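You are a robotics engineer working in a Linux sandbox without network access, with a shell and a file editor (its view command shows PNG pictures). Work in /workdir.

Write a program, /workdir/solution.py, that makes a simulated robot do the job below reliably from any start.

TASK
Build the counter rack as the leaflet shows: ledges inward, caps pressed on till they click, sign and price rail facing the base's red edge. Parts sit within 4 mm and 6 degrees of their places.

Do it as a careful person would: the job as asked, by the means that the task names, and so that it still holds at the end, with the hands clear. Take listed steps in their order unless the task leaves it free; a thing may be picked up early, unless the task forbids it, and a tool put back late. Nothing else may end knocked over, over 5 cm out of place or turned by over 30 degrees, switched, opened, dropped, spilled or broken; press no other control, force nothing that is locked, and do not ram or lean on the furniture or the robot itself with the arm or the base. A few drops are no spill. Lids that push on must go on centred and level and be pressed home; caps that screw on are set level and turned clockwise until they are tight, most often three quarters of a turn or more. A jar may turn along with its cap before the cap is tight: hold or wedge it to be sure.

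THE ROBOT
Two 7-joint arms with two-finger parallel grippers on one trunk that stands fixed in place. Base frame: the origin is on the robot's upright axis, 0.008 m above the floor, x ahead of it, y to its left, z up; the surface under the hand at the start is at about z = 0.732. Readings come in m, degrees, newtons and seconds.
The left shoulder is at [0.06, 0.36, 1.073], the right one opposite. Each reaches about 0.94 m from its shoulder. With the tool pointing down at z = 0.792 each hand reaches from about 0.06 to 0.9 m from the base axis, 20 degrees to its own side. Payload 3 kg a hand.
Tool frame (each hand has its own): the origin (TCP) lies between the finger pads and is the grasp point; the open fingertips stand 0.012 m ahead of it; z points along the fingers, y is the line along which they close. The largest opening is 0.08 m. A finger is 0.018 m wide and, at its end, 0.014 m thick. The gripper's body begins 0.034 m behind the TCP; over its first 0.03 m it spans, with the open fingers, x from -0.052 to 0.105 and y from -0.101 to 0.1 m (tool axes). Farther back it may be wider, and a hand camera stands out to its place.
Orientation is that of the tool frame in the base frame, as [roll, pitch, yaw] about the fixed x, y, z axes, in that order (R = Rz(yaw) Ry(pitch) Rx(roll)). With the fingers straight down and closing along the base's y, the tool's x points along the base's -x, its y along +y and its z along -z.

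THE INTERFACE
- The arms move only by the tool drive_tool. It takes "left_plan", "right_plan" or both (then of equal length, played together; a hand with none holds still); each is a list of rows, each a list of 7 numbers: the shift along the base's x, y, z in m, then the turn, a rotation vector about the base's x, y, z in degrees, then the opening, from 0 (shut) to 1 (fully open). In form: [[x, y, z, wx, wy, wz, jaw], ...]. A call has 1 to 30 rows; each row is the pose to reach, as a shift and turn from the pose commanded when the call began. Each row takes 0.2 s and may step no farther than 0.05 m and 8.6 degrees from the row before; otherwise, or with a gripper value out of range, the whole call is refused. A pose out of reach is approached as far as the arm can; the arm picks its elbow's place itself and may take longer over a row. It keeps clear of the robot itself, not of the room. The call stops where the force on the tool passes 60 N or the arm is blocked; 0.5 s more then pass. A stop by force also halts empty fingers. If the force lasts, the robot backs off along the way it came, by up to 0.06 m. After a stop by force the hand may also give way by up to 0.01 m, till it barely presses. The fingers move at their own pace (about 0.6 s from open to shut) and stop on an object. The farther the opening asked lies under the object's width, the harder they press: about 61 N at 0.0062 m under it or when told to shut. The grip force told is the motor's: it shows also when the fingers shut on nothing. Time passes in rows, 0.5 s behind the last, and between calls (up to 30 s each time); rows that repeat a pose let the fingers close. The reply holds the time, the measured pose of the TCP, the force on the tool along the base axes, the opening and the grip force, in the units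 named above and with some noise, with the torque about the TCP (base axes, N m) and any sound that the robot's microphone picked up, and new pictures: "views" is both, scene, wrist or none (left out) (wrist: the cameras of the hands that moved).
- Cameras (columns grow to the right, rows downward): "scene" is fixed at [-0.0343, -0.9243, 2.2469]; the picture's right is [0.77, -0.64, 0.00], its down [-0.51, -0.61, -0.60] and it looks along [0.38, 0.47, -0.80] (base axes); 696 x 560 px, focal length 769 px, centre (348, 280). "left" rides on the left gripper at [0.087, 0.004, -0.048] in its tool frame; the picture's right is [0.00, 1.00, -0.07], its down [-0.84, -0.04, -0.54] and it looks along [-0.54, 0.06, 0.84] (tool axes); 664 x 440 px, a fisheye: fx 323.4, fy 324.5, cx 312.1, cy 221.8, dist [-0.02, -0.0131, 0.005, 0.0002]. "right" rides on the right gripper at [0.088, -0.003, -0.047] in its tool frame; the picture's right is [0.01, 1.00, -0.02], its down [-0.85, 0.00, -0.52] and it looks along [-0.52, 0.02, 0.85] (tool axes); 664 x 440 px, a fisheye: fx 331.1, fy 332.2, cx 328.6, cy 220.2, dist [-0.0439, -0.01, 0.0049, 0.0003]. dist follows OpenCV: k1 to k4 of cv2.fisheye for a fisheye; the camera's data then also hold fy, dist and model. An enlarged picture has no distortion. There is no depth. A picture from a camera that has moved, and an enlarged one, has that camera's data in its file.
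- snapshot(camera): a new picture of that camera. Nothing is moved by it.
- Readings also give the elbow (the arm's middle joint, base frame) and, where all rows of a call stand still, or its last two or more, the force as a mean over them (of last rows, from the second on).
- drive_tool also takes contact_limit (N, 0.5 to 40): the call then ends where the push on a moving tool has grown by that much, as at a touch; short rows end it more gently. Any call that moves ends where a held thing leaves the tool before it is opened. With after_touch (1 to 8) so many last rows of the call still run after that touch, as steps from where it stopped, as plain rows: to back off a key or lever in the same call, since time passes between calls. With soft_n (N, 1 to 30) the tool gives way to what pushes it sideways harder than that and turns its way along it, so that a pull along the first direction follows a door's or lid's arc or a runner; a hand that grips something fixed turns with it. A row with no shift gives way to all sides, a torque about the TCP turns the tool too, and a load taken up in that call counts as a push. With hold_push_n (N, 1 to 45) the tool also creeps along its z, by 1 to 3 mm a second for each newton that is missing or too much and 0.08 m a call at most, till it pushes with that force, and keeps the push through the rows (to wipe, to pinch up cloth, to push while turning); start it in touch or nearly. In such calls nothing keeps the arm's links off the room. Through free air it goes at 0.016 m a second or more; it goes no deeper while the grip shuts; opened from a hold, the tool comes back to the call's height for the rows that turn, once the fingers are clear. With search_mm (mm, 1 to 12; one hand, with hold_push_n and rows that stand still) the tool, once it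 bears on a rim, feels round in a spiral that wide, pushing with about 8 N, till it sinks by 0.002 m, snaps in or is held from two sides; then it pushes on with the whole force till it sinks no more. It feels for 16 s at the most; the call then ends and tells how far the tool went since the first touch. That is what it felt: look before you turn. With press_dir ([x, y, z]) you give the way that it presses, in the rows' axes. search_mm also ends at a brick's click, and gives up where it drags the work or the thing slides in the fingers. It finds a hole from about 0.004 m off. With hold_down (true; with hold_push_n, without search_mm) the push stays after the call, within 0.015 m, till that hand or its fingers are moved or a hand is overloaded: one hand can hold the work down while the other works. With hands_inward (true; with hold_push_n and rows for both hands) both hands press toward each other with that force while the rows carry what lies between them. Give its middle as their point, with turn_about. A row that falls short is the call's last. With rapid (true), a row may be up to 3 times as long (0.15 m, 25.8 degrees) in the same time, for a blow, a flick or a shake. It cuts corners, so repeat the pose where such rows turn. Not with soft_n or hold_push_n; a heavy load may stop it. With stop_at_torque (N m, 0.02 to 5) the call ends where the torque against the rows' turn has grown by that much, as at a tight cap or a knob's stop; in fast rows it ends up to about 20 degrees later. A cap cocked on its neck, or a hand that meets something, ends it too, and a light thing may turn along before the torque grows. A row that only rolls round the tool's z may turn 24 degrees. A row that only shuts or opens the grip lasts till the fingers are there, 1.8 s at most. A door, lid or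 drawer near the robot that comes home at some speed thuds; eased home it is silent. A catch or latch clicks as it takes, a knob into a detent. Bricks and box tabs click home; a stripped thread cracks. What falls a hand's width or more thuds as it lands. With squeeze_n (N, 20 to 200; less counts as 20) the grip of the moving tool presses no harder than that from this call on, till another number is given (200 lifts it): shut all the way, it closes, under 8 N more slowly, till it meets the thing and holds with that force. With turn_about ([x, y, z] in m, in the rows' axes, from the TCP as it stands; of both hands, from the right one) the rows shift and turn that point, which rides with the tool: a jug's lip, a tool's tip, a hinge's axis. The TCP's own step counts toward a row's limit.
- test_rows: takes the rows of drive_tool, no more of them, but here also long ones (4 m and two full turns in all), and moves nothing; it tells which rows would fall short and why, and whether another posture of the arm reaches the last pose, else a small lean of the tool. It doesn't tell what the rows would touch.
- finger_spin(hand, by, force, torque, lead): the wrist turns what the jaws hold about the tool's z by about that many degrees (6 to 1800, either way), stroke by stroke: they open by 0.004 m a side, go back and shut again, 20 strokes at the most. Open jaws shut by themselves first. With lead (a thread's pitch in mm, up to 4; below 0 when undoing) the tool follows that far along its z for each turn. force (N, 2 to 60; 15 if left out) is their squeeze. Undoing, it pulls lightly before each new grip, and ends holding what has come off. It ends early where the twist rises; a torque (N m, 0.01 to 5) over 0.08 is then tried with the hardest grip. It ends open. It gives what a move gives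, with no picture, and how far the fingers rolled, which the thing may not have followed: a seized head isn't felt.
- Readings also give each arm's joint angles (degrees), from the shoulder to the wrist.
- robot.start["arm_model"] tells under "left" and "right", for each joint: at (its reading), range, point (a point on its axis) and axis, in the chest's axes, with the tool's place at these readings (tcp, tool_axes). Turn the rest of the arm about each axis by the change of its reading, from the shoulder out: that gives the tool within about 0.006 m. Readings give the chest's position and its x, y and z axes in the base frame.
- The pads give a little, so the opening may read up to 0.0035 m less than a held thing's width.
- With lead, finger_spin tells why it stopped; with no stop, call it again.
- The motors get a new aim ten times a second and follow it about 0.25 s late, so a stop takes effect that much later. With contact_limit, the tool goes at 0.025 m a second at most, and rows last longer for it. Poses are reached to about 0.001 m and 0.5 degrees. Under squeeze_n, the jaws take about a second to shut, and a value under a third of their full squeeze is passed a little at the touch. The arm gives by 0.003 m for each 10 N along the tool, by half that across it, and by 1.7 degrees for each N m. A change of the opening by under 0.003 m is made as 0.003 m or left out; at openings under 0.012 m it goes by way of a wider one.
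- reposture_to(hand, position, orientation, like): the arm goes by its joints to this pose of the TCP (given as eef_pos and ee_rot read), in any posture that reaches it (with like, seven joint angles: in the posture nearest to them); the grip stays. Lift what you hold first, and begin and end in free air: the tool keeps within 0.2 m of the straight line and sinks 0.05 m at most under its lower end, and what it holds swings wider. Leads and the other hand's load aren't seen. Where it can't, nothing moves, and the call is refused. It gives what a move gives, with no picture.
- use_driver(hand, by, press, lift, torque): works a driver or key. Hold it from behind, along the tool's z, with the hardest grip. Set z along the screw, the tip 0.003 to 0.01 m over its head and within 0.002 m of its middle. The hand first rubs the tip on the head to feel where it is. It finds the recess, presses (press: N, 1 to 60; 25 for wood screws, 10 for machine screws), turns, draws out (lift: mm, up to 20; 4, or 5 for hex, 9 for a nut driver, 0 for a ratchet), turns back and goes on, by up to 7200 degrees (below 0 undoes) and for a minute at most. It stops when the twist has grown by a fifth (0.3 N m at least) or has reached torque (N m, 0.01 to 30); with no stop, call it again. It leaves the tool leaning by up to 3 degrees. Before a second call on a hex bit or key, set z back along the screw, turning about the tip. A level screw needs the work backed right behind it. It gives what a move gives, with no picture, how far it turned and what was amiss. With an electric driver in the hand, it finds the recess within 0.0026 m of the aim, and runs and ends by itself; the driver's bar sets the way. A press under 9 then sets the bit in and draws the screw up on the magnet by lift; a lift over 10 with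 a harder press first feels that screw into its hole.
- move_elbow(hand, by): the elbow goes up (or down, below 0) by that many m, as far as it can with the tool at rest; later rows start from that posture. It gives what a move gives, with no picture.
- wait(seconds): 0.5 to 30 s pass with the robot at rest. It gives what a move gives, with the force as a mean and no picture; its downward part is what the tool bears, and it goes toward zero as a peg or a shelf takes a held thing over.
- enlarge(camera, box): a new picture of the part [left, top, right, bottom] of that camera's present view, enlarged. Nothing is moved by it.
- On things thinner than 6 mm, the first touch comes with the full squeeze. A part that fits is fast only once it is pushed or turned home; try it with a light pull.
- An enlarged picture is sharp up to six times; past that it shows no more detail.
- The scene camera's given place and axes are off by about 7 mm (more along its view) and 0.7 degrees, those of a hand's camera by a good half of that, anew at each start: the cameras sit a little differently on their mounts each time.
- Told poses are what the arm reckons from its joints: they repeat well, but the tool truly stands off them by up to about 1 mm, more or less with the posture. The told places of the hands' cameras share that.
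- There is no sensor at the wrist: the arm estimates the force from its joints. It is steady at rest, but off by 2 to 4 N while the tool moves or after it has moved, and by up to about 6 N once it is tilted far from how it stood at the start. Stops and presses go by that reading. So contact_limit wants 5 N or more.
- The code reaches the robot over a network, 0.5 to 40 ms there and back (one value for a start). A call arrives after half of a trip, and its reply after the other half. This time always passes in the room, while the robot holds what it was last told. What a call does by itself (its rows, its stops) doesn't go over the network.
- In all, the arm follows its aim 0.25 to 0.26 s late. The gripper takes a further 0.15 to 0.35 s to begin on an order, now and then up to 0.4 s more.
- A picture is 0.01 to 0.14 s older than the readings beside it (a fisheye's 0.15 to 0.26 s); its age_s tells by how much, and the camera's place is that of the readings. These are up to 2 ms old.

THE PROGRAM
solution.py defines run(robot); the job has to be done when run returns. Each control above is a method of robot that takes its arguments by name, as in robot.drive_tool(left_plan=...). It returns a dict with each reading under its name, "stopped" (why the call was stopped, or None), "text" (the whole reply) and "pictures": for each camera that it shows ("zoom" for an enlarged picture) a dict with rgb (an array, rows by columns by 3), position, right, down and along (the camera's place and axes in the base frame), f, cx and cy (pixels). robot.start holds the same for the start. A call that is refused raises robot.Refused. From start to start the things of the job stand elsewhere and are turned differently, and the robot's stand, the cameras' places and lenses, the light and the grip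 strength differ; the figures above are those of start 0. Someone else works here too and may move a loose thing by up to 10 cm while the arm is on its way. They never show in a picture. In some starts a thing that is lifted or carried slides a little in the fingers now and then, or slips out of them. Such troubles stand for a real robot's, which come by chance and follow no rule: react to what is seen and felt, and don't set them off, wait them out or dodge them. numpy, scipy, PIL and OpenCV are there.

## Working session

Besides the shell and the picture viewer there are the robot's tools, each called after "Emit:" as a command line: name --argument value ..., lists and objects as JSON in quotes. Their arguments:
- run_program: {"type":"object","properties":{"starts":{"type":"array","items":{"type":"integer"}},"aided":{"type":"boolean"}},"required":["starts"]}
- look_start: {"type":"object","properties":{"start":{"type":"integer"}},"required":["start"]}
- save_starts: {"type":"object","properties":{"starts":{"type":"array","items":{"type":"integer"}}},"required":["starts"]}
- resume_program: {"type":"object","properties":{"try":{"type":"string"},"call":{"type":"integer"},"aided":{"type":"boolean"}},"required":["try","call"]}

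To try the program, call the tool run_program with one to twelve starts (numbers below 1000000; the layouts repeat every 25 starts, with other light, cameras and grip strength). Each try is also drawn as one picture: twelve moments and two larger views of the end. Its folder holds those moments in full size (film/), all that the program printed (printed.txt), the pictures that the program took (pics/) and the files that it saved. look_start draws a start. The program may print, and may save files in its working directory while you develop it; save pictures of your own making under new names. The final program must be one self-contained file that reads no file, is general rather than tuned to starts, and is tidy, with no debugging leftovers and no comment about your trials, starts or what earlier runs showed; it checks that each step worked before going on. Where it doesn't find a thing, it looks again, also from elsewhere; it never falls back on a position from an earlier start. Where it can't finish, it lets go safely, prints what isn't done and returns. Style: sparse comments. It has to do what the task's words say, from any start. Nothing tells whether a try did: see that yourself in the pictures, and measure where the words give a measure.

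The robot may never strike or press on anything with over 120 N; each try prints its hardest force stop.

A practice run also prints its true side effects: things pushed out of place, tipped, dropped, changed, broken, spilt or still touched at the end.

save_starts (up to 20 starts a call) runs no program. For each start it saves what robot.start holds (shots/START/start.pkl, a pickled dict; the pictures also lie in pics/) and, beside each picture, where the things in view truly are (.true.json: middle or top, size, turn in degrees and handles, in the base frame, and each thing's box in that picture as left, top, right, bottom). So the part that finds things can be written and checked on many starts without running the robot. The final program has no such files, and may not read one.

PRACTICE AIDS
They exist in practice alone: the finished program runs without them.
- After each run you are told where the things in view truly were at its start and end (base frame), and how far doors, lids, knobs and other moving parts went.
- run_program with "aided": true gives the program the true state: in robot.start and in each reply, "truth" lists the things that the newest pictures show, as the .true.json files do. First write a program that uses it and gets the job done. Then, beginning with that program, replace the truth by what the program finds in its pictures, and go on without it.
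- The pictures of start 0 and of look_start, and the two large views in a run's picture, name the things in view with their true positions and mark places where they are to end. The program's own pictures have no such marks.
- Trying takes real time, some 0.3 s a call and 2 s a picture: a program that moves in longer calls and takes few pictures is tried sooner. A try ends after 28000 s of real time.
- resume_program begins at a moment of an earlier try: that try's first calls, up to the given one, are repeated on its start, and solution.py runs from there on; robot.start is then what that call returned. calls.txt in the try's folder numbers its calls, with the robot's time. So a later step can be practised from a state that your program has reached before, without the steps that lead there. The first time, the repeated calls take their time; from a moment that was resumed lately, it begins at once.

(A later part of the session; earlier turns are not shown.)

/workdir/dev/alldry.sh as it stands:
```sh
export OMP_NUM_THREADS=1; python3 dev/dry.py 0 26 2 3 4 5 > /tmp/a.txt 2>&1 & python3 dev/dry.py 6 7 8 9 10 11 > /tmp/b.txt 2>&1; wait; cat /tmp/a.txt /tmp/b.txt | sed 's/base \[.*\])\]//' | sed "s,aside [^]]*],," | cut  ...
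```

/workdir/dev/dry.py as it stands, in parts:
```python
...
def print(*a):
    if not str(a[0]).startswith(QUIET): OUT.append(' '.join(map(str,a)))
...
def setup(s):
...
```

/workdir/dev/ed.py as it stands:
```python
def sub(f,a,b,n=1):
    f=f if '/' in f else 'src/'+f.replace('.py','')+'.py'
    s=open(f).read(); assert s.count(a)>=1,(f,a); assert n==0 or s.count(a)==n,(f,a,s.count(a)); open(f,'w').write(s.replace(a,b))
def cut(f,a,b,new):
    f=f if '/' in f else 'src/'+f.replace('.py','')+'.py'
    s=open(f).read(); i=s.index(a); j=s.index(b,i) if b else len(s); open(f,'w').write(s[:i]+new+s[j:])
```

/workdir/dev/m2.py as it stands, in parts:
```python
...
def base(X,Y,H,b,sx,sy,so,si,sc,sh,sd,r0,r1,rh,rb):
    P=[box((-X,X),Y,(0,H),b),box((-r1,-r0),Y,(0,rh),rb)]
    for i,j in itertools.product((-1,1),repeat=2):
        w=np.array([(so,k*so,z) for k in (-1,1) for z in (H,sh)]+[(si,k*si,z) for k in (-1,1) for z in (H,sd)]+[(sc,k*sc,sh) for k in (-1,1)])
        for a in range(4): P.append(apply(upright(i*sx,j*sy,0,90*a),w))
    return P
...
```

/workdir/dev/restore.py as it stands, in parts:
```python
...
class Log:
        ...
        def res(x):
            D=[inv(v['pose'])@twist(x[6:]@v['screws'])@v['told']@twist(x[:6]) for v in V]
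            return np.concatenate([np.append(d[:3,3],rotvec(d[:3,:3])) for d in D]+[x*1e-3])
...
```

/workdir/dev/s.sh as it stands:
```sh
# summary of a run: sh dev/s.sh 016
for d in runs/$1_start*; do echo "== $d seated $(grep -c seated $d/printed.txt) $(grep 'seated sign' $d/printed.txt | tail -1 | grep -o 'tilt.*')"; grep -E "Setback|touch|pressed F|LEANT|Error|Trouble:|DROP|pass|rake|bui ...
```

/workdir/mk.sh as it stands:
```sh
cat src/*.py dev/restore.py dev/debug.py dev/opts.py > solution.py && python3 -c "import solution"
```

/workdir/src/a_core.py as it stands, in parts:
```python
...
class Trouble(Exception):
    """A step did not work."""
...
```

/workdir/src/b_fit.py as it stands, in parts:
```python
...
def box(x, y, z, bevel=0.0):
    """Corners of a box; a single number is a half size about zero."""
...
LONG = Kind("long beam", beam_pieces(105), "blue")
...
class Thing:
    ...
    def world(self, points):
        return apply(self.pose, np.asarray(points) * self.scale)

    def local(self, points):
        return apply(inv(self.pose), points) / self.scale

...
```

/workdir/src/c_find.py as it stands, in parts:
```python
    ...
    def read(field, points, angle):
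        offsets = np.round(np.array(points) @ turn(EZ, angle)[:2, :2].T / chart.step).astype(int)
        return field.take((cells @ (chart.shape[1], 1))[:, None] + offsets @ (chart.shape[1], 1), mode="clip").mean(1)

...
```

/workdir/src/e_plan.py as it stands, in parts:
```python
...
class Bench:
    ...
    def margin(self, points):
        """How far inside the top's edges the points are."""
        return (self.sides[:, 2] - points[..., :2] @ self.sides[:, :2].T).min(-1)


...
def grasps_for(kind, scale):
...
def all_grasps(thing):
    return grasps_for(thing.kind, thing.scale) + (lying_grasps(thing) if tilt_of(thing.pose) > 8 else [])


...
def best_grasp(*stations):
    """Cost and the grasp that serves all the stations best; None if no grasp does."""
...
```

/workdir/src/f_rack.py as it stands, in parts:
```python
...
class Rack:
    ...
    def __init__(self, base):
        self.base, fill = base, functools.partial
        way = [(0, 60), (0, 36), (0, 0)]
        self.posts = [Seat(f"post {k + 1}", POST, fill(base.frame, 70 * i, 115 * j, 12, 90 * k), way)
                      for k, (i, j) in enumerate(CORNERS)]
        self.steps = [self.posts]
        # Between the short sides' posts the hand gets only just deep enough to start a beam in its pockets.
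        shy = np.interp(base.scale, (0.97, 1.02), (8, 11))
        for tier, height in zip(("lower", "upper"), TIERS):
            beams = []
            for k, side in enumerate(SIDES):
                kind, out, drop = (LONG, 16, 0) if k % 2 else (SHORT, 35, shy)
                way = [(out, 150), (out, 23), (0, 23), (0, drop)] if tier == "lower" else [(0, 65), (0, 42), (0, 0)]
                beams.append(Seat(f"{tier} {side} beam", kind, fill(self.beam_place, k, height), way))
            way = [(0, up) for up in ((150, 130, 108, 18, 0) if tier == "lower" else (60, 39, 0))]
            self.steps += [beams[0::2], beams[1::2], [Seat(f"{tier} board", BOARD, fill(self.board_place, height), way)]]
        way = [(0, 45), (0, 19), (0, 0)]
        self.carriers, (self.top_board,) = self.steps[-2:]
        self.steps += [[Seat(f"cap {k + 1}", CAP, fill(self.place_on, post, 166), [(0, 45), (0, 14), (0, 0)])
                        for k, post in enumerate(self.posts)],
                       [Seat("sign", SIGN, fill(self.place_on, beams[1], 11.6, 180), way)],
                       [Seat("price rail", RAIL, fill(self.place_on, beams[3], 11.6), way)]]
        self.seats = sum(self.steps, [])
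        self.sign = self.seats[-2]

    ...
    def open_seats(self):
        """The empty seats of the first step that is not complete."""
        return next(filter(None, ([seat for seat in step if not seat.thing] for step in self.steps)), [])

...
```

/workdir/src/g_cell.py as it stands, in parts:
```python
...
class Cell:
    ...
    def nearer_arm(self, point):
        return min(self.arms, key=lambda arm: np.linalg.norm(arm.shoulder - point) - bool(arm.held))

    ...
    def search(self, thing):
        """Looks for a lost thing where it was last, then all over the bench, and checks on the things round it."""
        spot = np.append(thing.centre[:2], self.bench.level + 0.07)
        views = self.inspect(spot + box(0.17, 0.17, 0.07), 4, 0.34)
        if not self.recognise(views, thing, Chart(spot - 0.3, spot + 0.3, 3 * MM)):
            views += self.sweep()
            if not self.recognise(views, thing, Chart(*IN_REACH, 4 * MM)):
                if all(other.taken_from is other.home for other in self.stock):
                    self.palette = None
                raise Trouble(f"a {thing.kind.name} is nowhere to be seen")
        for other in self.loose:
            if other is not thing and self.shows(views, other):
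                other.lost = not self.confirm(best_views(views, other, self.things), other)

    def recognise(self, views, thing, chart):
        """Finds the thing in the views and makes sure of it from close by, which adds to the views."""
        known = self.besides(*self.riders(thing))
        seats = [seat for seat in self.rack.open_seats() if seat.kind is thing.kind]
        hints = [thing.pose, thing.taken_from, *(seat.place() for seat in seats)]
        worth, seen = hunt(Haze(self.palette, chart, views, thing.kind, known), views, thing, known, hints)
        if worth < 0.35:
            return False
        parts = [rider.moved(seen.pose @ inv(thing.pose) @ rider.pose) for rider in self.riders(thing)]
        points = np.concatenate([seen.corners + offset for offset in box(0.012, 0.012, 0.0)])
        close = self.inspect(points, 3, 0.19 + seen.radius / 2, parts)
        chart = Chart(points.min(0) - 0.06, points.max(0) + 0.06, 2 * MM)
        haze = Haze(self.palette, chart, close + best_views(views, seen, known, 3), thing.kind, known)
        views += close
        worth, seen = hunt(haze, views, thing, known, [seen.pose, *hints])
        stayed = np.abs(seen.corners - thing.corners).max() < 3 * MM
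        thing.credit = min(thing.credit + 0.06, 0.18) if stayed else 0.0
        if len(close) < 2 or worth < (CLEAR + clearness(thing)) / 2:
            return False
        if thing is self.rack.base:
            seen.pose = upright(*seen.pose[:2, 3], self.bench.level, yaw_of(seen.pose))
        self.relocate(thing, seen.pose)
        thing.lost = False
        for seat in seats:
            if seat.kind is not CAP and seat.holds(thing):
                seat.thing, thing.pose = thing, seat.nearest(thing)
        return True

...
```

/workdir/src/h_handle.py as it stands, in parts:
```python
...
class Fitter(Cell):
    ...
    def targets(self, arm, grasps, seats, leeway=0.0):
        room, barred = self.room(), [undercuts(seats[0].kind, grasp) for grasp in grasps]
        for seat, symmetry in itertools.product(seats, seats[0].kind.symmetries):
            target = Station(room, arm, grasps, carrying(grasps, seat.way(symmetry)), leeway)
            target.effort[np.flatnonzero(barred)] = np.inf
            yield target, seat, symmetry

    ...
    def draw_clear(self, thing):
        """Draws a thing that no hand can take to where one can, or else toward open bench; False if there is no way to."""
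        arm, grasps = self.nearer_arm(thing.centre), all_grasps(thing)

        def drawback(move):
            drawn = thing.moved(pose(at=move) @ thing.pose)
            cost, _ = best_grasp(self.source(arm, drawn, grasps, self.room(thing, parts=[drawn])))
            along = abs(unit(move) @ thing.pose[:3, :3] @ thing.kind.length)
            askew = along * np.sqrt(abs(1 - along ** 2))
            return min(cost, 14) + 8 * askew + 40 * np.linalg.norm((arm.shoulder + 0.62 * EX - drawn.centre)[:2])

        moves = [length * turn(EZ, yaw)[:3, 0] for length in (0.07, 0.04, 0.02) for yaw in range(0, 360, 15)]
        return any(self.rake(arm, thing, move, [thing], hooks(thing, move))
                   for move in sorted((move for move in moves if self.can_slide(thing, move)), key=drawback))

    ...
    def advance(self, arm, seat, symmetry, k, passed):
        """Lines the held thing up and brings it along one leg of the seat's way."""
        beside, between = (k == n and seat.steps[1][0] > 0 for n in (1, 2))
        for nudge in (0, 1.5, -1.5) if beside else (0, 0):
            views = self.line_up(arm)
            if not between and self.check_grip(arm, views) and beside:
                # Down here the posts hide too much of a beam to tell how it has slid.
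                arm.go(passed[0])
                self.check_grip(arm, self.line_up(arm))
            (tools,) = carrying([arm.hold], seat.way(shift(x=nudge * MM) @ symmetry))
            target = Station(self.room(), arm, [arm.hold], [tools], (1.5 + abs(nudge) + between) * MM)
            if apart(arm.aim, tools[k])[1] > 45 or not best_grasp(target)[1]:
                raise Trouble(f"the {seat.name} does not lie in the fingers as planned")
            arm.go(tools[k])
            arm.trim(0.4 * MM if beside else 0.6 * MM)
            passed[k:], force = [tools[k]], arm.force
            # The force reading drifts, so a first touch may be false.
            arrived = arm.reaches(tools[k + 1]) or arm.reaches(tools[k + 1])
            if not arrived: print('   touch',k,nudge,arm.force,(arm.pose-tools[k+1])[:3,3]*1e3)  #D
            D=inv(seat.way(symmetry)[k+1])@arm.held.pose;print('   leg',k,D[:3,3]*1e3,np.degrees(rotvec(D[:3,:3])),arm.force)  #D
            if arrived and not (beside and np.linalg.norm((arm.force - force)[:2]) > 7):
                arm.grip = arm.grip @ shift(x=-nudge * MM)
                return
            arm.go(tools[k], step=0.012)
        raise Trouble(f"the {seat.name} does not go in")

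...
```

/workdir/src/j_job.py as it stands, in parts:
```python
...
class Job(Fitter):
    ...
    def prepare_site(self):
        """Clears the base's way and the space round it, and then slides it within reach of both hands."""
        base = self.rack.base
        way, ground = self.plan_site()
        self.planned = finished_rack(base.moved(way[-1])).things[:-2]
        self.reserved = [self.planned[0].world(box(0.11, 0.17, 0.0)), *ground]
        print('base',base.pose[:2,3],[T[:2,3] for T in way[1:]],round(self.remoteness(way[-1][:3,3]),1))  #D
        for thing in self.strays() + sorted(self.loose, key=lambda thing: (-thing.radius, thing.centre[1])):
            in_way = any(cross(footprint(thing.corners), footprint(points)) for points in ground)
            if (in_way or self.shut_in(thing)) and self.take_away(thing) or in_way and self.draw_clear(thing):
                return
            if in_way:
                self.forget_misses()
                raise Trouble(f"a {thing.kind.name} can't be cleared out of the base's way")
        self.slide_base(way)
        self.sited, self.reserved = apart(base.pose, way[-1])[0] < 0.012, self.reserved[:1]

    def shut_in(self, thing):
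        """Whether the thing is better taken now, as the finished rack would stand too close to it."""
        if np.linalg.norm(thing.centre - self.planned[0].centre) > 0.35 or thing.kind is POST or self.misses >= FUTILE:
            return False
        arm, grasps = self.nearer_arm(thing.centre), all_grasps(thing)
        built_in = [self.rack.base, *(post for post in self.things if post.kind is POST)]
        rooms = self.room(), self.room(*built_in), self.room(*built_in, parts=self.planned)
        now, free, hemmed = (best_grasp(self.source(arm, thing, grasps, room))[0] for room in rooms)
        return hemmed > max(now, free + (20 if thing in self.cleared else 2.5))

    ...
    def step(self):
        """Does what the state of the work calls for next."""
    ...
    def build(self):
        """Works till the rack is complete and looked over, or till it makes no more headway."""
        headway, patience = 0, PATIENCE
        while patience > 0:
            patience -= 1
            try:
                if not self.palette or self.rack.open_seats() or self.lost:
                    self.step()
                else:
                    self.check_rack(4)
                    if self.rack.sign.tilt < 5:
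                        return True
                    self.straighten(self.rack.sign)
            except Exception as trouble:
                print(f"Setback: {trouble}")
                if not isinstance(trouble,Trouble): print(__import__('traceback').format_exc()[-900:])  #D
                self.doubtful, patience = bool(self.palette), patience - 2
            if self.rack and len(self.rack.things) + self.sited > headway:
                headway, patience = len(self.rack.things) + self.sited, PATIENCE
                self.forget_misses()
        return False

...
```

View /workdir/pics/m1.png

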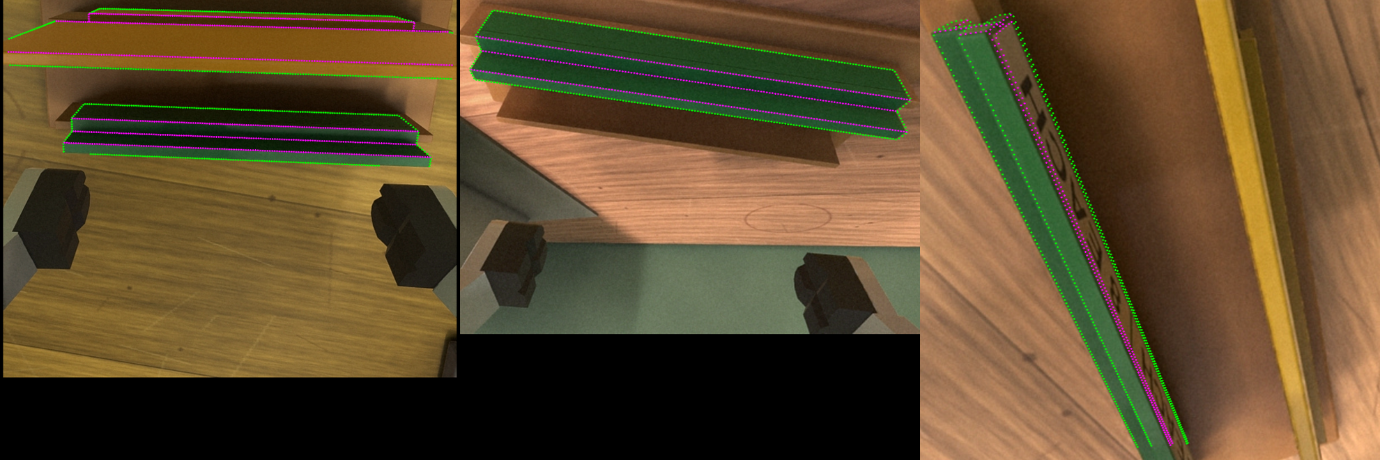

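```bash
cd /workdir && export OMP_NUM_THREADS=1 && grep -n "credit" src/b_fit.py; cat > dev/t.py <<'EOF'
exec(open('dev/dry.py').read().split("if __name__")[0])
for s in sys.argv[1:]:
    j=setup(s);j.palette=1
    while not j.sited or j.rack.open_seats()[0].kind is not LONG: j.step()
    G=grasps_for(LONG,j.scale);res=[]
    for out in (16,-16,-24,-32):
        for seat in j.rack.open_seats(): seat.steps=[(out,150),(out,23),(0,23),(0,0)]
        res.append([round(min(best_grasp(t)[0] for t,_,_ in j.targets(a,G,[seat])),1) for seat in j.rack.open_seats() for a in j.arms])
    front=[(t.kind.name,(j.rack.base.local(t.centre)[:2]*1e3).round(),round(j.bench.margin(t.centre)*1e3)) for t in j.loose if j.bench.margin(t.centre)<.06]
    builtins.print(s,round(j.scale,2),res,front,flush=True)
EOF
python3 dev/t.py 0 26 2 3 4 5 > /tmp/a.txt & python3 dev/t.py 6 7 8 9 10 11 > /tmp/b.txt; wait; cat /tmp/a.txt /tmp/b.txt | sed 's/array//g'
```

```text
172:        self.lost, self.credit, self.home, self.taken_from = False, 0.0, at, at
0 1.0 [[2.4, 1.5, 1.0, 1.0], [2.3, 1.5, 1.0, 1.0], [2.3, 1.5, 1.0, 1.0], [2.2, 1.5, 1.0, 1.0]] [('long beam', ([-124.,  -35.]), 28), ('long beam', ([-116., -271.]), 40)]
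26 0.98 [[2.5, 1.1, 1.1, 1.0], [2.2, 1.0, 1.3, 1.0], [2.2, 1.0, 1.3, 1.0], [2.2, 1.0, 1.4, 1.0]] [('long beam', ([-130., -149.]), 59), ('cap', ([-185., -250.]), 36)]
2 0.96 [[2.6, 1.0, 1.0, 1.0], [2.0, 1.0, 1.0, 1.0], [2.0, 1.0, 1.0, 1.0], [2.0, 1.0, 1.0, 1.0]] [('long beam', ([-139., -229.]), 37)]
3 0.98 [[1.1, 1.5, 1.0, 1.0], [1.0, 1.5, 1.0, 1.0], [1.0, 1.5, 1.0, 1.0], [1.0, 1.5, 1.0, 1.0]] []
4 1.01 [[1.5, 1.1, 1.0, 1.0], [1.4, 1.0, 1.0, 1.0], [1.4, 1.0, 1.0, 1.0], [1.4, 1.0, 1.0, 1.0]] [('long beam', ([ -88., -290.]), 42)]
5 1.02 [[1.2, 1.4, 1.0, 1.0], [1.2, 1.3, 1.0, 1.0], [1.2, 1.3, 1.0, 1.0], [1.2, 1.3, 1.0, 1.0]] [('long beam', ([ -77., -252.]), 41)]
6 0.98 [[1.9, 1.0, 1.0, 1.0], [1.9, 1.0, 1.0, 1.0], [1.9, 1.0, 1.0, 1.0], [1.9, 1.0, 1.0, 1.0]] [('long beam', ([ -95., -283.]), 53)]
7 0.97 [[2.6, 1.0, 1.0, 1.0], [2.4, 1.0, 1.0, 1.0], [2.4, 1.0, 1.0, 1.0], [2.4, 1.0, 1.0, 1.0]] [('long beam', ([-123., -251.]), 53)]
8 0.94 [[1.9, 1.3, 1.0, 1.0], [1.9, 1.3, 1.0, 1.0], [1.9, 1.3, 1.0, 1.0], [1.9, 1.3, 1.0, 1.0]] [('long beam', ([ -74., -340.]), 56)]
9 1.02 [[1.4, 1.3, 1.0, 1.0], [1.3, 1.3, 1.0, 1.0], [1.3, 1.3, 1.0, 1.0], [1.3, 1.3, 1.0, 1.0]] []
10 0.97 [[2.6, 1.0, 1.0, 1.0], [2.2, 1.0, 1.0, 1.0], [2.2, 1.0, 1.0, 1.0], [2.2, 1.0, 1.0, 1.0]] [('long beam', ([-136., -318.]), 32)]
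11 1.01 [[3.2, 1.0, 1.0, 1.0], [2.3, 1.0, 1.0, 1.0], [2.3, 1.0, 1.0, 1.0], [2.3, 1.0, 1.0, 1.0]] [('long beam', ([-136., -274.]), 32)]
```

```bash
cd /workdir && export OMP_NUM_THREADS=1 && grep -c "LONG, 16" src/f_rack.py && cat > /tmp/e.py <<'EOF'
exec(open('dev/ed.py').read())
sub('f_rack','(LONG, 16, 0)','(LONG, -32, 0)')
sub('h_handle','seat.steps[1][0] > 0 for','seat.steps[1][0] != 0 for')
sub('b_fit','''        self.lost, self.credit, self.home, self.taken_from = False, 0.0, at, at
''','''        self.lost, self.vain_searches, self.credit, self.home, self.taken_from = False, 0, 0.0, at, at
''')
sub('g_cell','''                    self.palette = None
                raise Trouble(f"a {thing.kind.name} is nowhere to be seen")
''','''                    self.palette = None
                thing.vain_searches += 1
                raise Trouble(f"a {thing.kind.name} is nowhere to be seen")
''')
sub('g_cell','''        thing.lost = False
        for seat in seats:''','''        thing.lost, thing.vain_searches = False, 0
        for seat in seats:''')
sub('j_job','''        while patience > 0:
''','''        while patience > 0 and all(thing.vain_searches < 8 for thing in self.lost):
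''')
sub('j_job','''        arm, grasps = self.nearer_arm(thing.centre), all_grasps(thing)
        built_in''','''        behind, aside, _ = self.planned[0].local(thing.centre)
        if behind < -0.09 and abs(aside) < 0.07 + thing.radius and not self.sited and thing not in self.cleared:
            return True
        arm, grasps = self.nearer_arm(thing.centre), all_grasps(thing)
        built_in''')
sub('j_job','''as the finished rack would stand too close to it."""''','''as the rack would crowd it or pen it in at the bench's edge."""''')
sub('j_job','''self.planned[0].world(box(0.11, 0.17, 0.0))''','''self.planned[0].world(box((-0.2, 0.11), 0.17, 0.0))''')
EOF
python3 /tmp/e.py; grep -n "^def box" -A6 src/*.py | cut -d- -f3-; awk 'length>125 && !/#D$/' src/*.py; sh dev/alldry.sh >/dev/null; cat /tmp/a.txt /tmp/b.txt | sed 's/ base \[.*\])\]//; s/ \(rake\|take\) \(price rail\|sign\).*//' | cut -c1-200; grep -c TROUBLE /tmp/a.txt /tmp/b.txt
```

```text
1
src/b_fit.py:5:def box(x, y, z, bevel=0.0):
    """Corners of a box; a single number is a half size about zero."""
    spans = np.array([(-k, k) if np.isscalar(k) else k for k in (x, y, z)], float)
    signs = np.array(list(itertools.product((-1, 1), repeat=3)))
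    corners = spans.mean(1) + signs * np.abs(spans[:, 1] - spans[:, 0]) / 2
    if not bevel:
        return corners
== 0 cpu 56 moves 756 aside ['long', 'long', 'short', 'cap'] 0.0
== 26 cpu 114 moves 845 aside ['long', 'long', 'short', 'long', 'long', 'short', 'short', 'cap', 'cap'] 0.0
== 2 cpu 66 moves 725 aside ['long', 'long', 'short', 'short', 'cap'] 0.0
== 3 cpu 62 moves 711 aside ['long', 'long', 'long', 'short'] 0.1
== 4 cpu 66 moves 787 aside ['long', 'long', 'short', 'short', 'short', 'cap'] 0.0
== 5 cpu 57 moves 727 aside ['long', 'long', 'short', 'short'] 1.2
== 6 cpu 101 moves 754 aside ['long', 'long', 'long', 'short', 'short'] 0.0
== 7 cpu 56 moves 740 aside ['long', 'long', 'short', 'cap'] 0.0
== 8 cpu 61 moves 687 aside ['long', 'long'] 0.0
== 9 cpu 61 moves 759 aside ['long', 'long', 'long', 'short', 'short'] 0.0
== 10 cpu 66 moves 745 aside ['long', 'long', 'short', 'cap'] 0.0
== 11 cpu 54 moves 711 aside ['long', 'long', 'short', 'cap'] 0.0
/tmp/a.txt:0
/tmp/b.txt:0
```

```bash
cd /workdir && sh mk.sh
```

```text
(no output)
```

Emit:
run_program --starts '[338,344,345,346,347,348,349]'

```text
start 338: the program ran to its end; ended at 1475 s after 983 calls; force stops 0; side effects: none; picture: runs/058_start338/film.png
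truly, at the start (base frame, m): shelf board middle [0.666, 0.407, 0.764], turned -2.0 degrees; yellow header sign middle [0.887, 0.263, 0.796], turned 95.0 degrees; green price rail middle [0.84, 0.259, 0.777], turned -85.0 degrees; shelf board middle [0.654, 0.226, 0.764], turned -19.0 degrees; counter rack base middle [0.746, -0.041, 0.768], turned -95.0 degrees; long beam middle [0.637, 0.0, 0.759], turned -95.0 degrees; long beam middle [0.557, 0.01, 0.759], turned -89.0 degrees; short beam middle [0.775, -0.216, 0.759], turned 9.0 degrees; short beam middle [0.813, -0.255, 0.759], turned -1.0 degrees; short beam middle [0.807, -0.288, 0.759], turned -1.0 degrees; long beam middle [0.609, -0.344, 0.759], turned -93.0 degrees; long beam middle [0.558, -0.255, 0.759], turned -101.0 degrees; short beam middle [0.833, -0.34, 0.759], turned -8.0 degrees; rack post middle [0.838, -0.446, 0.84], turned 89.0 degrees; rack post middle [0.787, -0.445, 0.84], turned -1.0 degrees; rack post middle [0.846, -0.502, 0.84], turned -1.0 degrees
truly, at the end (base frame, m): shelf board middle [0.654, -0.024, 0.907], turned -95.0 degrees; yellow header sign middle [0.717, -0.03, 0.93], turned -95.0 degrees; green price rail middle [0.591, -0.019, 0.911], turned -95.0 degrees; shelf board middle [0.654, -0.025, 0.823], turned -95.0 degrees; counter rack base middle [0.654, -0.024, 0.768], turned -95.0 degrees; long beam middle [0.714, -0.03, 0.899], turned 85.0 degrees; long beam middle [0.714, -0.03, 0.815], turned 85.0 degrees; short beam middle [0.663, 0.076, 0.899], turned 175.0 degrees; short beam middle [0.645, -0.125, 0.899], turned -5.0 degrees; short beam middle [0.663, 0.077, 0.815], turned 175.0 degrees; long beam middle [0.595, -0.018, 0.815], turned -95.0 degrees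; long beam middle [0.595, -0.019, 0.899], turned -95.0 degrees; short beam middle [0.646, -0.125, 0.815], turned -5.0 degrees; rack post middle [0.723, 0.072, 0.84], turned 175.0 degrees; rack post middle [0.603, 0.083, 0.84], turned -95.0 degrees; rack post middle [0.706, -0.131, 0.84], turned 85.0 degrees
                                                                                                                                                                                                                                                                                                                                                                                                                                                                                                                                                                                                                                                                                                                                                                                                                                                                                                                                                                                                                                                                                                                                                                                                                                                                                                                                                                                                                                                                                                                                                                                                                                                                                                                                                                                                                                                                                                                                                                                                                                                                                                                                                                          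                                                                                                                                                                                                                                                                                                                                                                                               
real 1591 cpu 187 mem 453

start 344: the program ran to its end; ended at 1810 s after 1198 calls; force stops 0; side effects: none; picture: runs/058_start344/film.png
truly, at the start (base frame, m): shelf board middle [0.674, 0.439, 0.762], turned 0.0 degrees; yellow header sign middle [0.946, 0.336, 0.793], turned 104.0 degrees; green price rail middle [0.901, 0.325, 0.774], turned 104.0 degrees; shelf board middle [0.713, 0.269, 0.762], turned -6.0 degrees; counter rack base middle [0.792, 0.013, 0.765], turned -91.0 degrees; long beam middle [0.638, 0.031, 0.757], turned -104.0 degrees; long beam middle [0.592, 0.05, 0.757], turned -103.0 degrees; short beam middle [0.813, -0.179, 0.757], turned -3.0 degrees; short beam middle [0.778, -0.226, 0.757], turned 3.0 degrees; short beam middle [0.775, -0.265, 0.757], turned 2.0 degrees; long beam middle [0.635, -0.304, 0.757], turned -82.0 degrees; long beam middle [0.588, -0.282, 0.757], turned -90.0 degrees; short beam middle [0.864, -0.328, 0.757], turned 23.0 degrees; rack post middle [0.814, -0.391, 0.838], turned 95.0 degrees; rack post middle [0.764, -0.396, 0.838], turned 2.0 degrees; rack post middle [0.828, -0.446, 0.838], turned 10.0 degrees
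truly, at the end (base frame, m): shelf board middle [0.634, 0.02, 0.821], turned -90.0 degrees; yellow header sign middle [0.698, 0.02, 0.929], turned -91.0 degrees; green price rail middle [0.569, 0.021, 0.91], turned -90.0 degrees; shelf board middle [0.635, 0.02, 0.905], turned -91.0 degrees; counter rack base middle [0.634, 0.02, 0.765], turned -91.0 degrees; long beam middle [0.694, 0.02, 0.897], turned 89.0 degrees; long beam middle [0.694, 0.019, 0.813], turned 89.0 degrees; short beam middle [0.635, 0.122, 0.897], turned 179.0 degrees; short beam middle [0.635, 0.123, 0.813], turned 179.0 degrees; short beam middle [0.633, -0.082, 0.813], turned 0.0 degrees; long beam middle [0.574, 0.021, 0.813], turned -91.0 degrees; long beam middle [0.574, 0.021, 0.897], turned -91.0 degrees; short beam middle [0.633, -0.082, 0.897], turned 0.0 degrees; rack post middle [0.572, -0.082, 0.838], turned -1.0 degrees; rack post middle [0.696, 0.123, 0.838], turned 179.0 degrees; rack post middle [0.574, 0.124, 0.838], turned -91.0 degrees
                                                                                                                                                                                                                                                                                                                                                                                                                                                                                                                                                                                                                                                                                                                                                                                                                                                                                                                                                                                                                                                                                                                                                                                                                                                                                                                                                                                                        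                                                                                                                                                                                                                                                                                                                                                                                                                                                                                                                                                                                                                                                                                                                                                                                                                                                                                                                                                                                                                                                                                                                                                                 
real 1851 cpu 196 mem 435

start 345: the program ran to its end; ended at 1640 s after 1093 calls; force stops 0; side effects: none; picture: runs/058_start345/film.png
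truly, at the start (base frame, m): shelf board middle [0.667, 0.487, 0.756], turned 11.0 degrees; yellow header sign middle [0.882, 0.346, 0.787], turned 80.0 degrees; green price rail middle [0.836, 0.354, 0.769], turned 80.0 degrees; shelf board middle [0.639, 0.324, 0.756], turned -6.0 degrees; counter rack base middle [0.768, 0.052, 0.759], turned -91.0 degrees; long beam middle [0.631, 0.041, 0.751], turned -89.0 degrees; long beam middle [0.583, -0.02, 0.751], turned -95.0 degrees; short beam middle [0.799, -0.122, 0.751], turned 12.0 degrees; short beam middle [0.803, -0.16, 0.751], turned 3.0 degrees; short beam middle [0.897, -0.2, 0.751], turned -8.0 degrees; long beam middle [0.689, -0.25, 0.751], turned -82.0 degrees; long beam middle [0.603, -0.258, 0.751], turned -83.0 degrees; short beam middle [0.89, -0.278, 0.751], turned -10.0 degrees; rack post middle [0.844, -0.325, 0.832], turned 85.0 degrees; rack post middle [0.793, -0.321, 0.832], turned -5.0 degrees; rack post middle [0.849, -0.382, 0.832], turned -5.0 degrees
truly, at the end (base frame, m): shelf board middle [0.65, -0.01, 0.815], turned 89.0 degrees; yellow header sign middle [0.713, -0.011, 0.922], turned -91.0 degrees; green price rail middle [0.586, -0.009, 0.904], turned -91.0 degrees; shelf board middle [0.65, -0.01, 0.899], turned -91.0 degrees; counter rack base middle [0.65, -0.01, 0.759], turned -91.0 degrees; long beam middle [0.71, -0.011, 0.891], turned 89.0 degrees; long beam middle [0.59, -0.009, 0.807], turned -91.0 degrees; short beam middle [0.648, -0.112, 0.807], turned -1.0 degrees; short beam middle [0.652, 0.092, 0.891], turned 179.0 degrees; short beam middle [0.652, 0.092, 0.807], turned 179.0 degrees; long beam middle [0.59, -0.009, 0.891], turned -91.0 degrees; long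 beam middle [0.71, -0.012, 0.807], turned 89.0 degrees; short beam middle [0.649, -0.112, 0.891], turned -1.0 degrees; rack post middle [0.713, 0.092, 0.832], turned 179.0 degrees; rack post middle [0.587, -0.112, 0.832], turned -1.0 degrees; rack post middle [0.709, -0.114, 0.832], turned 89.0 degrees
                                                                                                                                                                                                                                                                                                                                                                                                                                                                                                                                                                                                                                                                                                                                                                                                                                                                                                                                                                                                                                                                                                                                                                                                                                                                                                                                                                                                                                                                                                                                                                                                                                                                                                                                                                                                                                                                                                                                                                                                                                                                                                                                                                               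                                                                                                                                                                                                                                                                                                                                                                                          
real 1745 cpu 180 mem 457

start 346: the program ran to its end; ended at 1723 s after 1159 calls; force stops 0; side effects: none; picture: runs/058_start346/film.png
truly, at the start (base frame, m): shelf board middle [0.664, 0.471, 0.756], turned 12.0 degrees; yellow header sign middle [0.859, 0.295, 0.789], turned -78.0 degrees; green price rail middle [0.812, 0.285, 0.769], turned -78.0 degrees; shelf board middle [0.656, 0.258, 0.756], turned -11.0 degrees; counter rack base middle [0.739, 0.017, 0.76], turned -88.0 degrees; long beam middle [0.609, 0.032, 0.751], turned -97.0 degrees; long beam middle [0.558, -0.008, 0.751], turned -91.0 degrees; short beam middle [0.794, -0.148, 0.751], turned 0.0 degrees; short beam middle [0.757, -0.205, 0.751], turned 8.0 degrees; short beam middle [0.824, -0.25, 0.751], turned -6.0 degrees; long beam middle [0.636, -0.334, 0.751], turned -76.0 degrees; long beam middle [0.561, -0.267, 0.751], turned -78.0 degrees; short beam middle [0.819, -0.303, 0.751], turned -10.0 degrees; rack post middle [0.873, -0.358, 0.834], turned 100.0 degrees; rack post middle [0.822, -0.367, 0.834], turned 10.0 degrees; rack post middle [0.893, -0.413, 0.834], turned 10.0 degrees
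truly, at the end (base frame, m): shelf board middle [0.63, 0.014, 0.817], turned 92.0 degrees; yellow header sign middle [0.695, 0.016, 0.927], turned -89.0 degrees; green price rail middle [0.564, 0.013, 0.908], turned -88.0 degrees; shelf board middle [0.63, 0.015, 0.903], turned -89.0 degrees; counter rack base middle [0.63, 0.015, 0.76], turned -89.0 degrees; long beam middle [0.569, 0.013, 0.895], turned -89.0 degrees; long beam middle [0.692, 0.016, 0.895], turned 91.0 degrees; short beam middle [0.627, 0.12, 0.809], turned -179.0 degrees; short beam middle [0.632, -0.09, 0.809], turned 1.0 degrees; short beam middle [0.633, -0.09, 0.895], turned 1.0 degrees; long beam middle [0.569, 0.013, 0.809], turned -89.0 degrees; long beam middle [0.692, 0.016, 0.809], turned 91.0 degrees; short beam middle [0.628, 0.119, 0.895], turned -178.0 degrees; rack post middle [0.69, 0.122, 0.834], turned -179.0 degrees; rack post middle [0.565, 0.119, 0.834], turned -89.0 degrees; rack post middle [0.695, -0.089, 0.834], turned 91.0 degrees
                                                                                                                                                                                                                                                                                                                                                                                                                                                                                                                                                                                                                                                                                                                                                                                                                                                                                                                                                                                                                                                                                                                                                                                                                                                                                                                                                                                                        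                                                                                                                                                                                                                                                                                                                                                                                                                                                                                                                                                                                                                                                                                                                                                                                                                                                                                                                                                                                                                                                                                                                                                                 
real 1908 cpu 299 mem 475

start 347: the program ran to its end; ended at 1537 s after 1076 calls; force stops 0; side effects: none; picture: runs/058_start347/film.png
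truly, at the start (base frame, m): shelf board middle [0.593, 0.474, 0.749], turned 6.0 degrees; yellow header sign middle [0.823, 0.414, 0.781], turned 113.0 degrees; green price rail middle [0.778, 0.395, 0.762], turned 113.0 degrees; shelf board middle [0.644, 0.326, 0.749], turned -1.0 degrees; counter rack base middle [0.742, 0.093, 0.752], turned -79.0 degrees; long beam middle [0.589, 0.096, 0.743], turned -87.0 degrees; long beam middle [0.552, 0.057, 0.743], turned -87.0 degrees; short beam middle [0.831, -0.06, 0.743], turned 5.0 degrees; short beam middle [0.828, -0.121, 0.743], turned 3.0 degrees; short beam middle [0.857, -0.155, 0.743], turned 5.0 degrees; long beam middle [0.671, -0.254, 0.743], turned -77.0 degrees; long beam middle [0.613, -0.255, 0.743], turned -77.0 degrees; short beam middle [0.852, -0.207, 0.743], turned -7.0 degrees; rack post middle [0.904, -0.265, 0.827], turned 89.0 degrees; rack post middle [0.851, -0.264, 0.827], turned -1.0 degrees; rack post middle [0.913, -0.323, 0.827], turned -1.0 degrees
truly, at the end (base frame, m): shelf board middle [0.64, 0.006, 0.897], turned 101.0 degrees; yellow header sign middle [0.705, 0.017, 0.921], turned -79.0 degrees; green price rail middle [0.575, -0.008, 0.902], turned -79.0 degrees; shelf board middle [0.639, 0.006, 0.81], turned 101.0 degrees; counter rack base middle [0.64, 0.006, 0.752], turned -79.0 degrees; long beam middle [0.579, -0.006, 0.801], turned -79.0 degrees; long beam middle [0.579, -0.006, 0.889], turned -79.0 degrees; short beam middle [0.66, -0.098, 0.801], turned 11.0 degrees; short beam middle [0.621, 0.11, 0.889], turned -169.0 degrees; short beam middle [0.621, 0.11, 0.801], turned -169.0 degrees; long beam middle [0.702, 0.017, 0.801], turned 101.0 degrees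; long beam middle [0.702, 0.017, 0.889], turned 101.0 degrees; short beam middle [0.66, -0.098, 0.889], turned 10.0 degrees; rack post middle [0.683, 0.122, 0.827], turned -169.0 degrees; rack post middle [0.598, -0.111, 0.827], turned 11.0 degrees; rack post middle [0.559, 0.099, 0.827], turned -79.0 degrees
                                                                                                                                                                                                                                                                                                                                                                                                                                                                                                                                                                                                                                                                                                                                                                                                                                                                                                                                                                                                                                                                                                                                                                                                                                                                                                                                                                                                                                                                                                                                                                                                                                                                                                                                                                                                                                                                                                                                                                                                                                                                                                                                                                        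                                                                                                                                                                                                                                                                                                                                                                                                 
real 1656 cpu 167 mem 435

start 348: the program ran to its end; ended at 1384 s after 991 calls; force stops 0; side effects: none; picture: runs/058_start348/film.png
truly, at the start (base frame, m): shelf board middle [0.613, 0.495, 0.759], turned -17.0 degrees; yellow header sign middle [0.865, 0.323, 0.791], turned -88.0 degrees; green price rail middle [0.817, 0.321, 0.772], turned -88.0 degrees; shelf board middle [0.637, 0.321, 0.759], turned -5.0 degrees; counter rack base middle [0.782, 0.051, 0.763], turned -84.0 degrees; long beam middle [0.63, 0.005, 0.754], turned -77.0 degrees; long beam middle [0.573, 0.03, 0.754], turned -92.0 degrees; short beam middle [0.861, -0.113, 0.754], turned 5.0 degrees; short beam middle [0.812, -0.159, 0.754], turned 14.0 degrees; short beam middle [0.821, -0.195, 0.754], turned 13.0 degrees; long beam middle [0.637, -0.227, 0.754], turned -85.0 degrees; long beam middle [0.583, -0.222, 0.754], turned -83.0 degrees; short beam middle [0.832, -0.266, 0.754], turned 4.0 degrees; rack post middle [0.871, -0.313, 0.837], turned 93.0 degrees; rack post middle [0.82, -0.321, 0.837], turned 9.0 degrees; rack post middle [0.889, -0.368, 0.837], turned 9.0 degrees
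truly, at the end (base frame, m): shelf board middle [0.634, 0.03, 0.905], turned -84.0 degrees; yellow header sign middle [0.699, 0.037, 0.929], turned -84.0 degrees; green price rail middle [0.57, 0.023, 0.91], turned -84.0 degrees; shelf board middle [0.634, 0.031, 0.819], turned -84.0 degrees; counter rack base middle [0.634, 0.03, 0.763], turned -84.0 degrees; long beam middle [0.574, 0.023, 0.897], turned -84.0 degrees; long beam middle [0.695, 0.036, 0.897], turned 96.0 degrees; short beam middle [0.624, 0.134, 0.811], turned -174.0 degrees; short beam middle [0.646, -0.073, 0.811], turned 6.0 degrees; short beam middle [0.645, -0.073, 0.897], turned 6.0 degrees; long beam middle [0.574, 0.023, 0.811], turned -84.0 degrees; long beam middle [0.696, 0.036, 0.811], turned 96.0 degrees; short beam middle [0.624, 0.133, 0.897], turned -174.0 degrees; rack post middle [0.685, 0.141, 0.837], turned -174.0 degrees; rack post middle [0.584, -0.081, 0.837], turned 6.0 degrees; rack post middle [0.707, -0.067, 0.837], turned 96.0 degrees
                                                                                                                                                                                                                                                                                                                                                                                                                                                                                                                                                                                                                                                                                                                                                                                                                                                                                                                                                                                                                                                                                                                                                                                                                                                                                                                                                                                                    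                                                                                                                                                                                                                                                                                                                                                                                                                                                                                                                                                                                                                                                                                                                                                                                                                                                                                                                                                                                                                                                                                                                                                                     
real 1538 cpu 147 mem 448

start 349: the program ran to its end; ended at 1992 s after 1276 calls; force stops 0; side effects: none; picture: runs/058_start349/film.png
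truly, at the start (base frame, m): shelf board middle [0.657, 0.379, 0.759], turned -1.0 degrees; yellow header sign middle [0.962, 0.292, 0.792], turned -84.0 degrees; green price rail middle [0.914, 0.287, 0.772], turned 96.0 degrees; shelf board middle [0.697, 0.206, 0.759], turned 7.0 degrees; counter rack base middle [0.753, -0.019, 0.763], turned -79.0 degrees; long beam middle [0.609, -0.065, 0.754], turned -79.0 degrees; long beam middle [0.557, 0.035, 0.754], turned -88.0 degrees; short beam middle [0.8, -0.193, 0.754], turned -4.0 degrees; short beam middle [0.799, -0.236, 0.754], turned -5.0 degrees; short beam middle [0.808, -0.278, 0.754], turned -12.0 degrees; long beam middle [0.609, -0.306, 0.754], turned -89.0 degrees; long beam middle [0.563, -0.296, 0.754], turned -90.0 degrees; short beam middle [0.767, -0.32, 0.754], turned -10.0 degrees; rack post middle [0.884, -0.398, 0.837], turned 75.0 degrees; rack post middle [0.834, -0.385, 0.837], turned -15.0 degrees; rack post middle [0.879, -0.457, 0.837], turned -15.0 degrees
truly, at the end (base frame, m): shelf board middle [0.654, -0.02, 0.82], turned -80.0 degrees; yellow header sign middle [0.719, -0.01, 0.93], turned -80.0 degrees; green price rail middle [0.59, -0.032, 0.911], turned -80.0 degrees; shelf board middle [0.656, -0.02, 0.906], turned 100.0 degrees; counter rack base middle [0.655, -0.021, 0.763], turned -80.0 degrees; long beam middle [0.716, -0.01, 0.812], turned 100.0 degrees; long beam middle [0.716, -0.01, 0.898], turned 100.0 degrees; short beam middle [0.637, 0.083, 0.898], turned -170.0 degrees; short beam middle [0.674, -0.124, 0.898], turned 10.0 degrees; short beam middle [0.636, 0.082, 0.812], turned -170.0 degrees; long beam middle [0.594, -0.031, 0.898], turned -80.0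 degrees; long beam middle [0.594, -0.032, 0.812], turned -80.0 degrees; short beam middle [0.674, -0.124, 0.812], turned 10.0 degrees; rack post middle [0.697, 0.094, 0.837], turned -170.0 degrees; rack post middle [0.612, -0.136, 0.837], turned 10.0 degrees; rack post middle [0.575, 0.072, 0.837], turned -80.0 degrees
                                                                                                                                                                                                                                                                                                                                                                                                                                                                                                                                                                                                                                                                                                                                                                                                                                                                                                                                                                                                                                                                                                                                                                                                                                                                                                                                                                                                                                                                                                                                                                                                                                                                                                                                                                                                                                                                                                                                                                                                                                                                                                                                                              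                                                                                                                                                                                                                                                                                                                                                                                                           
real 1997 cpu 247 mem 429
```

```bash
cd /workdir && sh dev/s.sh 058 2>&1 | head -150
```

```text
== runs/058_start338 seated 40 tilt 3.8
[404/85] Setback: a long beam is not where it was
[983/210] The rack is built.
== runs/058_start344 seated 65 tilt 4.0
[841/164] Setback: a cap slipped out of the fingers
[939/182] rake price rail [-30.52  -7.58   0.  ] [0.92 0.33 0.79] [ 0.49  0.12 -0.87] [0.8
[997/192] Setback: a price rail stands otherwise than it seemed
[1016/196] rake price rail [-15.4   -5.36  -0.  ] [0.9  0.31 0.79] [ 0.47  0.16 -0.87] [-0
[1023/197] Setback: a price rail stands otherwise than it seemed
[1039/201] rake price rail [-13.01  -4.57  -0.  ] [0.9  0.32 0.79] [ 0.47  0.17 -0.87] [0.
[1063/204] Setback: a price rail slipped out of the fingers
[1114/217] pass [0.64 0.24 1.08] [-0.13 -0.79 -0.61] [-0.02  0.65 -0.76] [-1.22 -3.1  28.4
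[1198/233] The rack is built.
== runs/058_start345 seated 35 tilt 3.7
[87/23] Setback: a long beam is not where it was
[996/196] rake price rail [-40.12   6.98   0.  ] [0.86 0.35 0.79] [ 0.17 -0.03 -0.98] [-0.
[1093/213] The rack is built.
== runs/058_start346 seated 46 tilt 3.9
[247/46] Setback: a post slipped out of the fingers
[626/130] Setback: a short beam slipped out of the fingers
[690/143] pass [ 0.64 -0.24  1.07] [-0.36  0.55 -0.75] [-0.2  -0.84 -0.51] [36.86 -0.   20
[1159/229] The rack is built.
== runs/058_start347 seated 28 tilt 3.6
[1076/205] The rack is built.
== runs/058_start348 seated 38 tilt 3.6
[991/198] The rack is built.
== runs/058_start349 seated 70 tilt 3.8
[204/40] Setback: a post slipped out of the fingers
[506/109] Setback: a board is not where it was
[562/121] Setback: a board slipped out of the fingers
[620/133] Setback: a board slipped out of the fingers
[675/145] Setback: a board slipped out of the fingers
[1093/230] rake price rail [-40.79  -4.13   0.  ] [0.93 0.29 0.79] [ 0.5   0.05 -0.87] [-0
[1143/239] rake price rail [-15.28  -1.43   0.  ] [0.9  0.29 0.79] [ 0.5   0.05 -0.87] [0.
[1150/240] Setback: a price rail stands otherwise than it seemed
[1169/244] rake price rail [-19.97  -3.05   0.  ] [0.91 0.29 0.79] [ 0.49  0.08 -0.87] [-0
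[1276/261] The rack is built.
```

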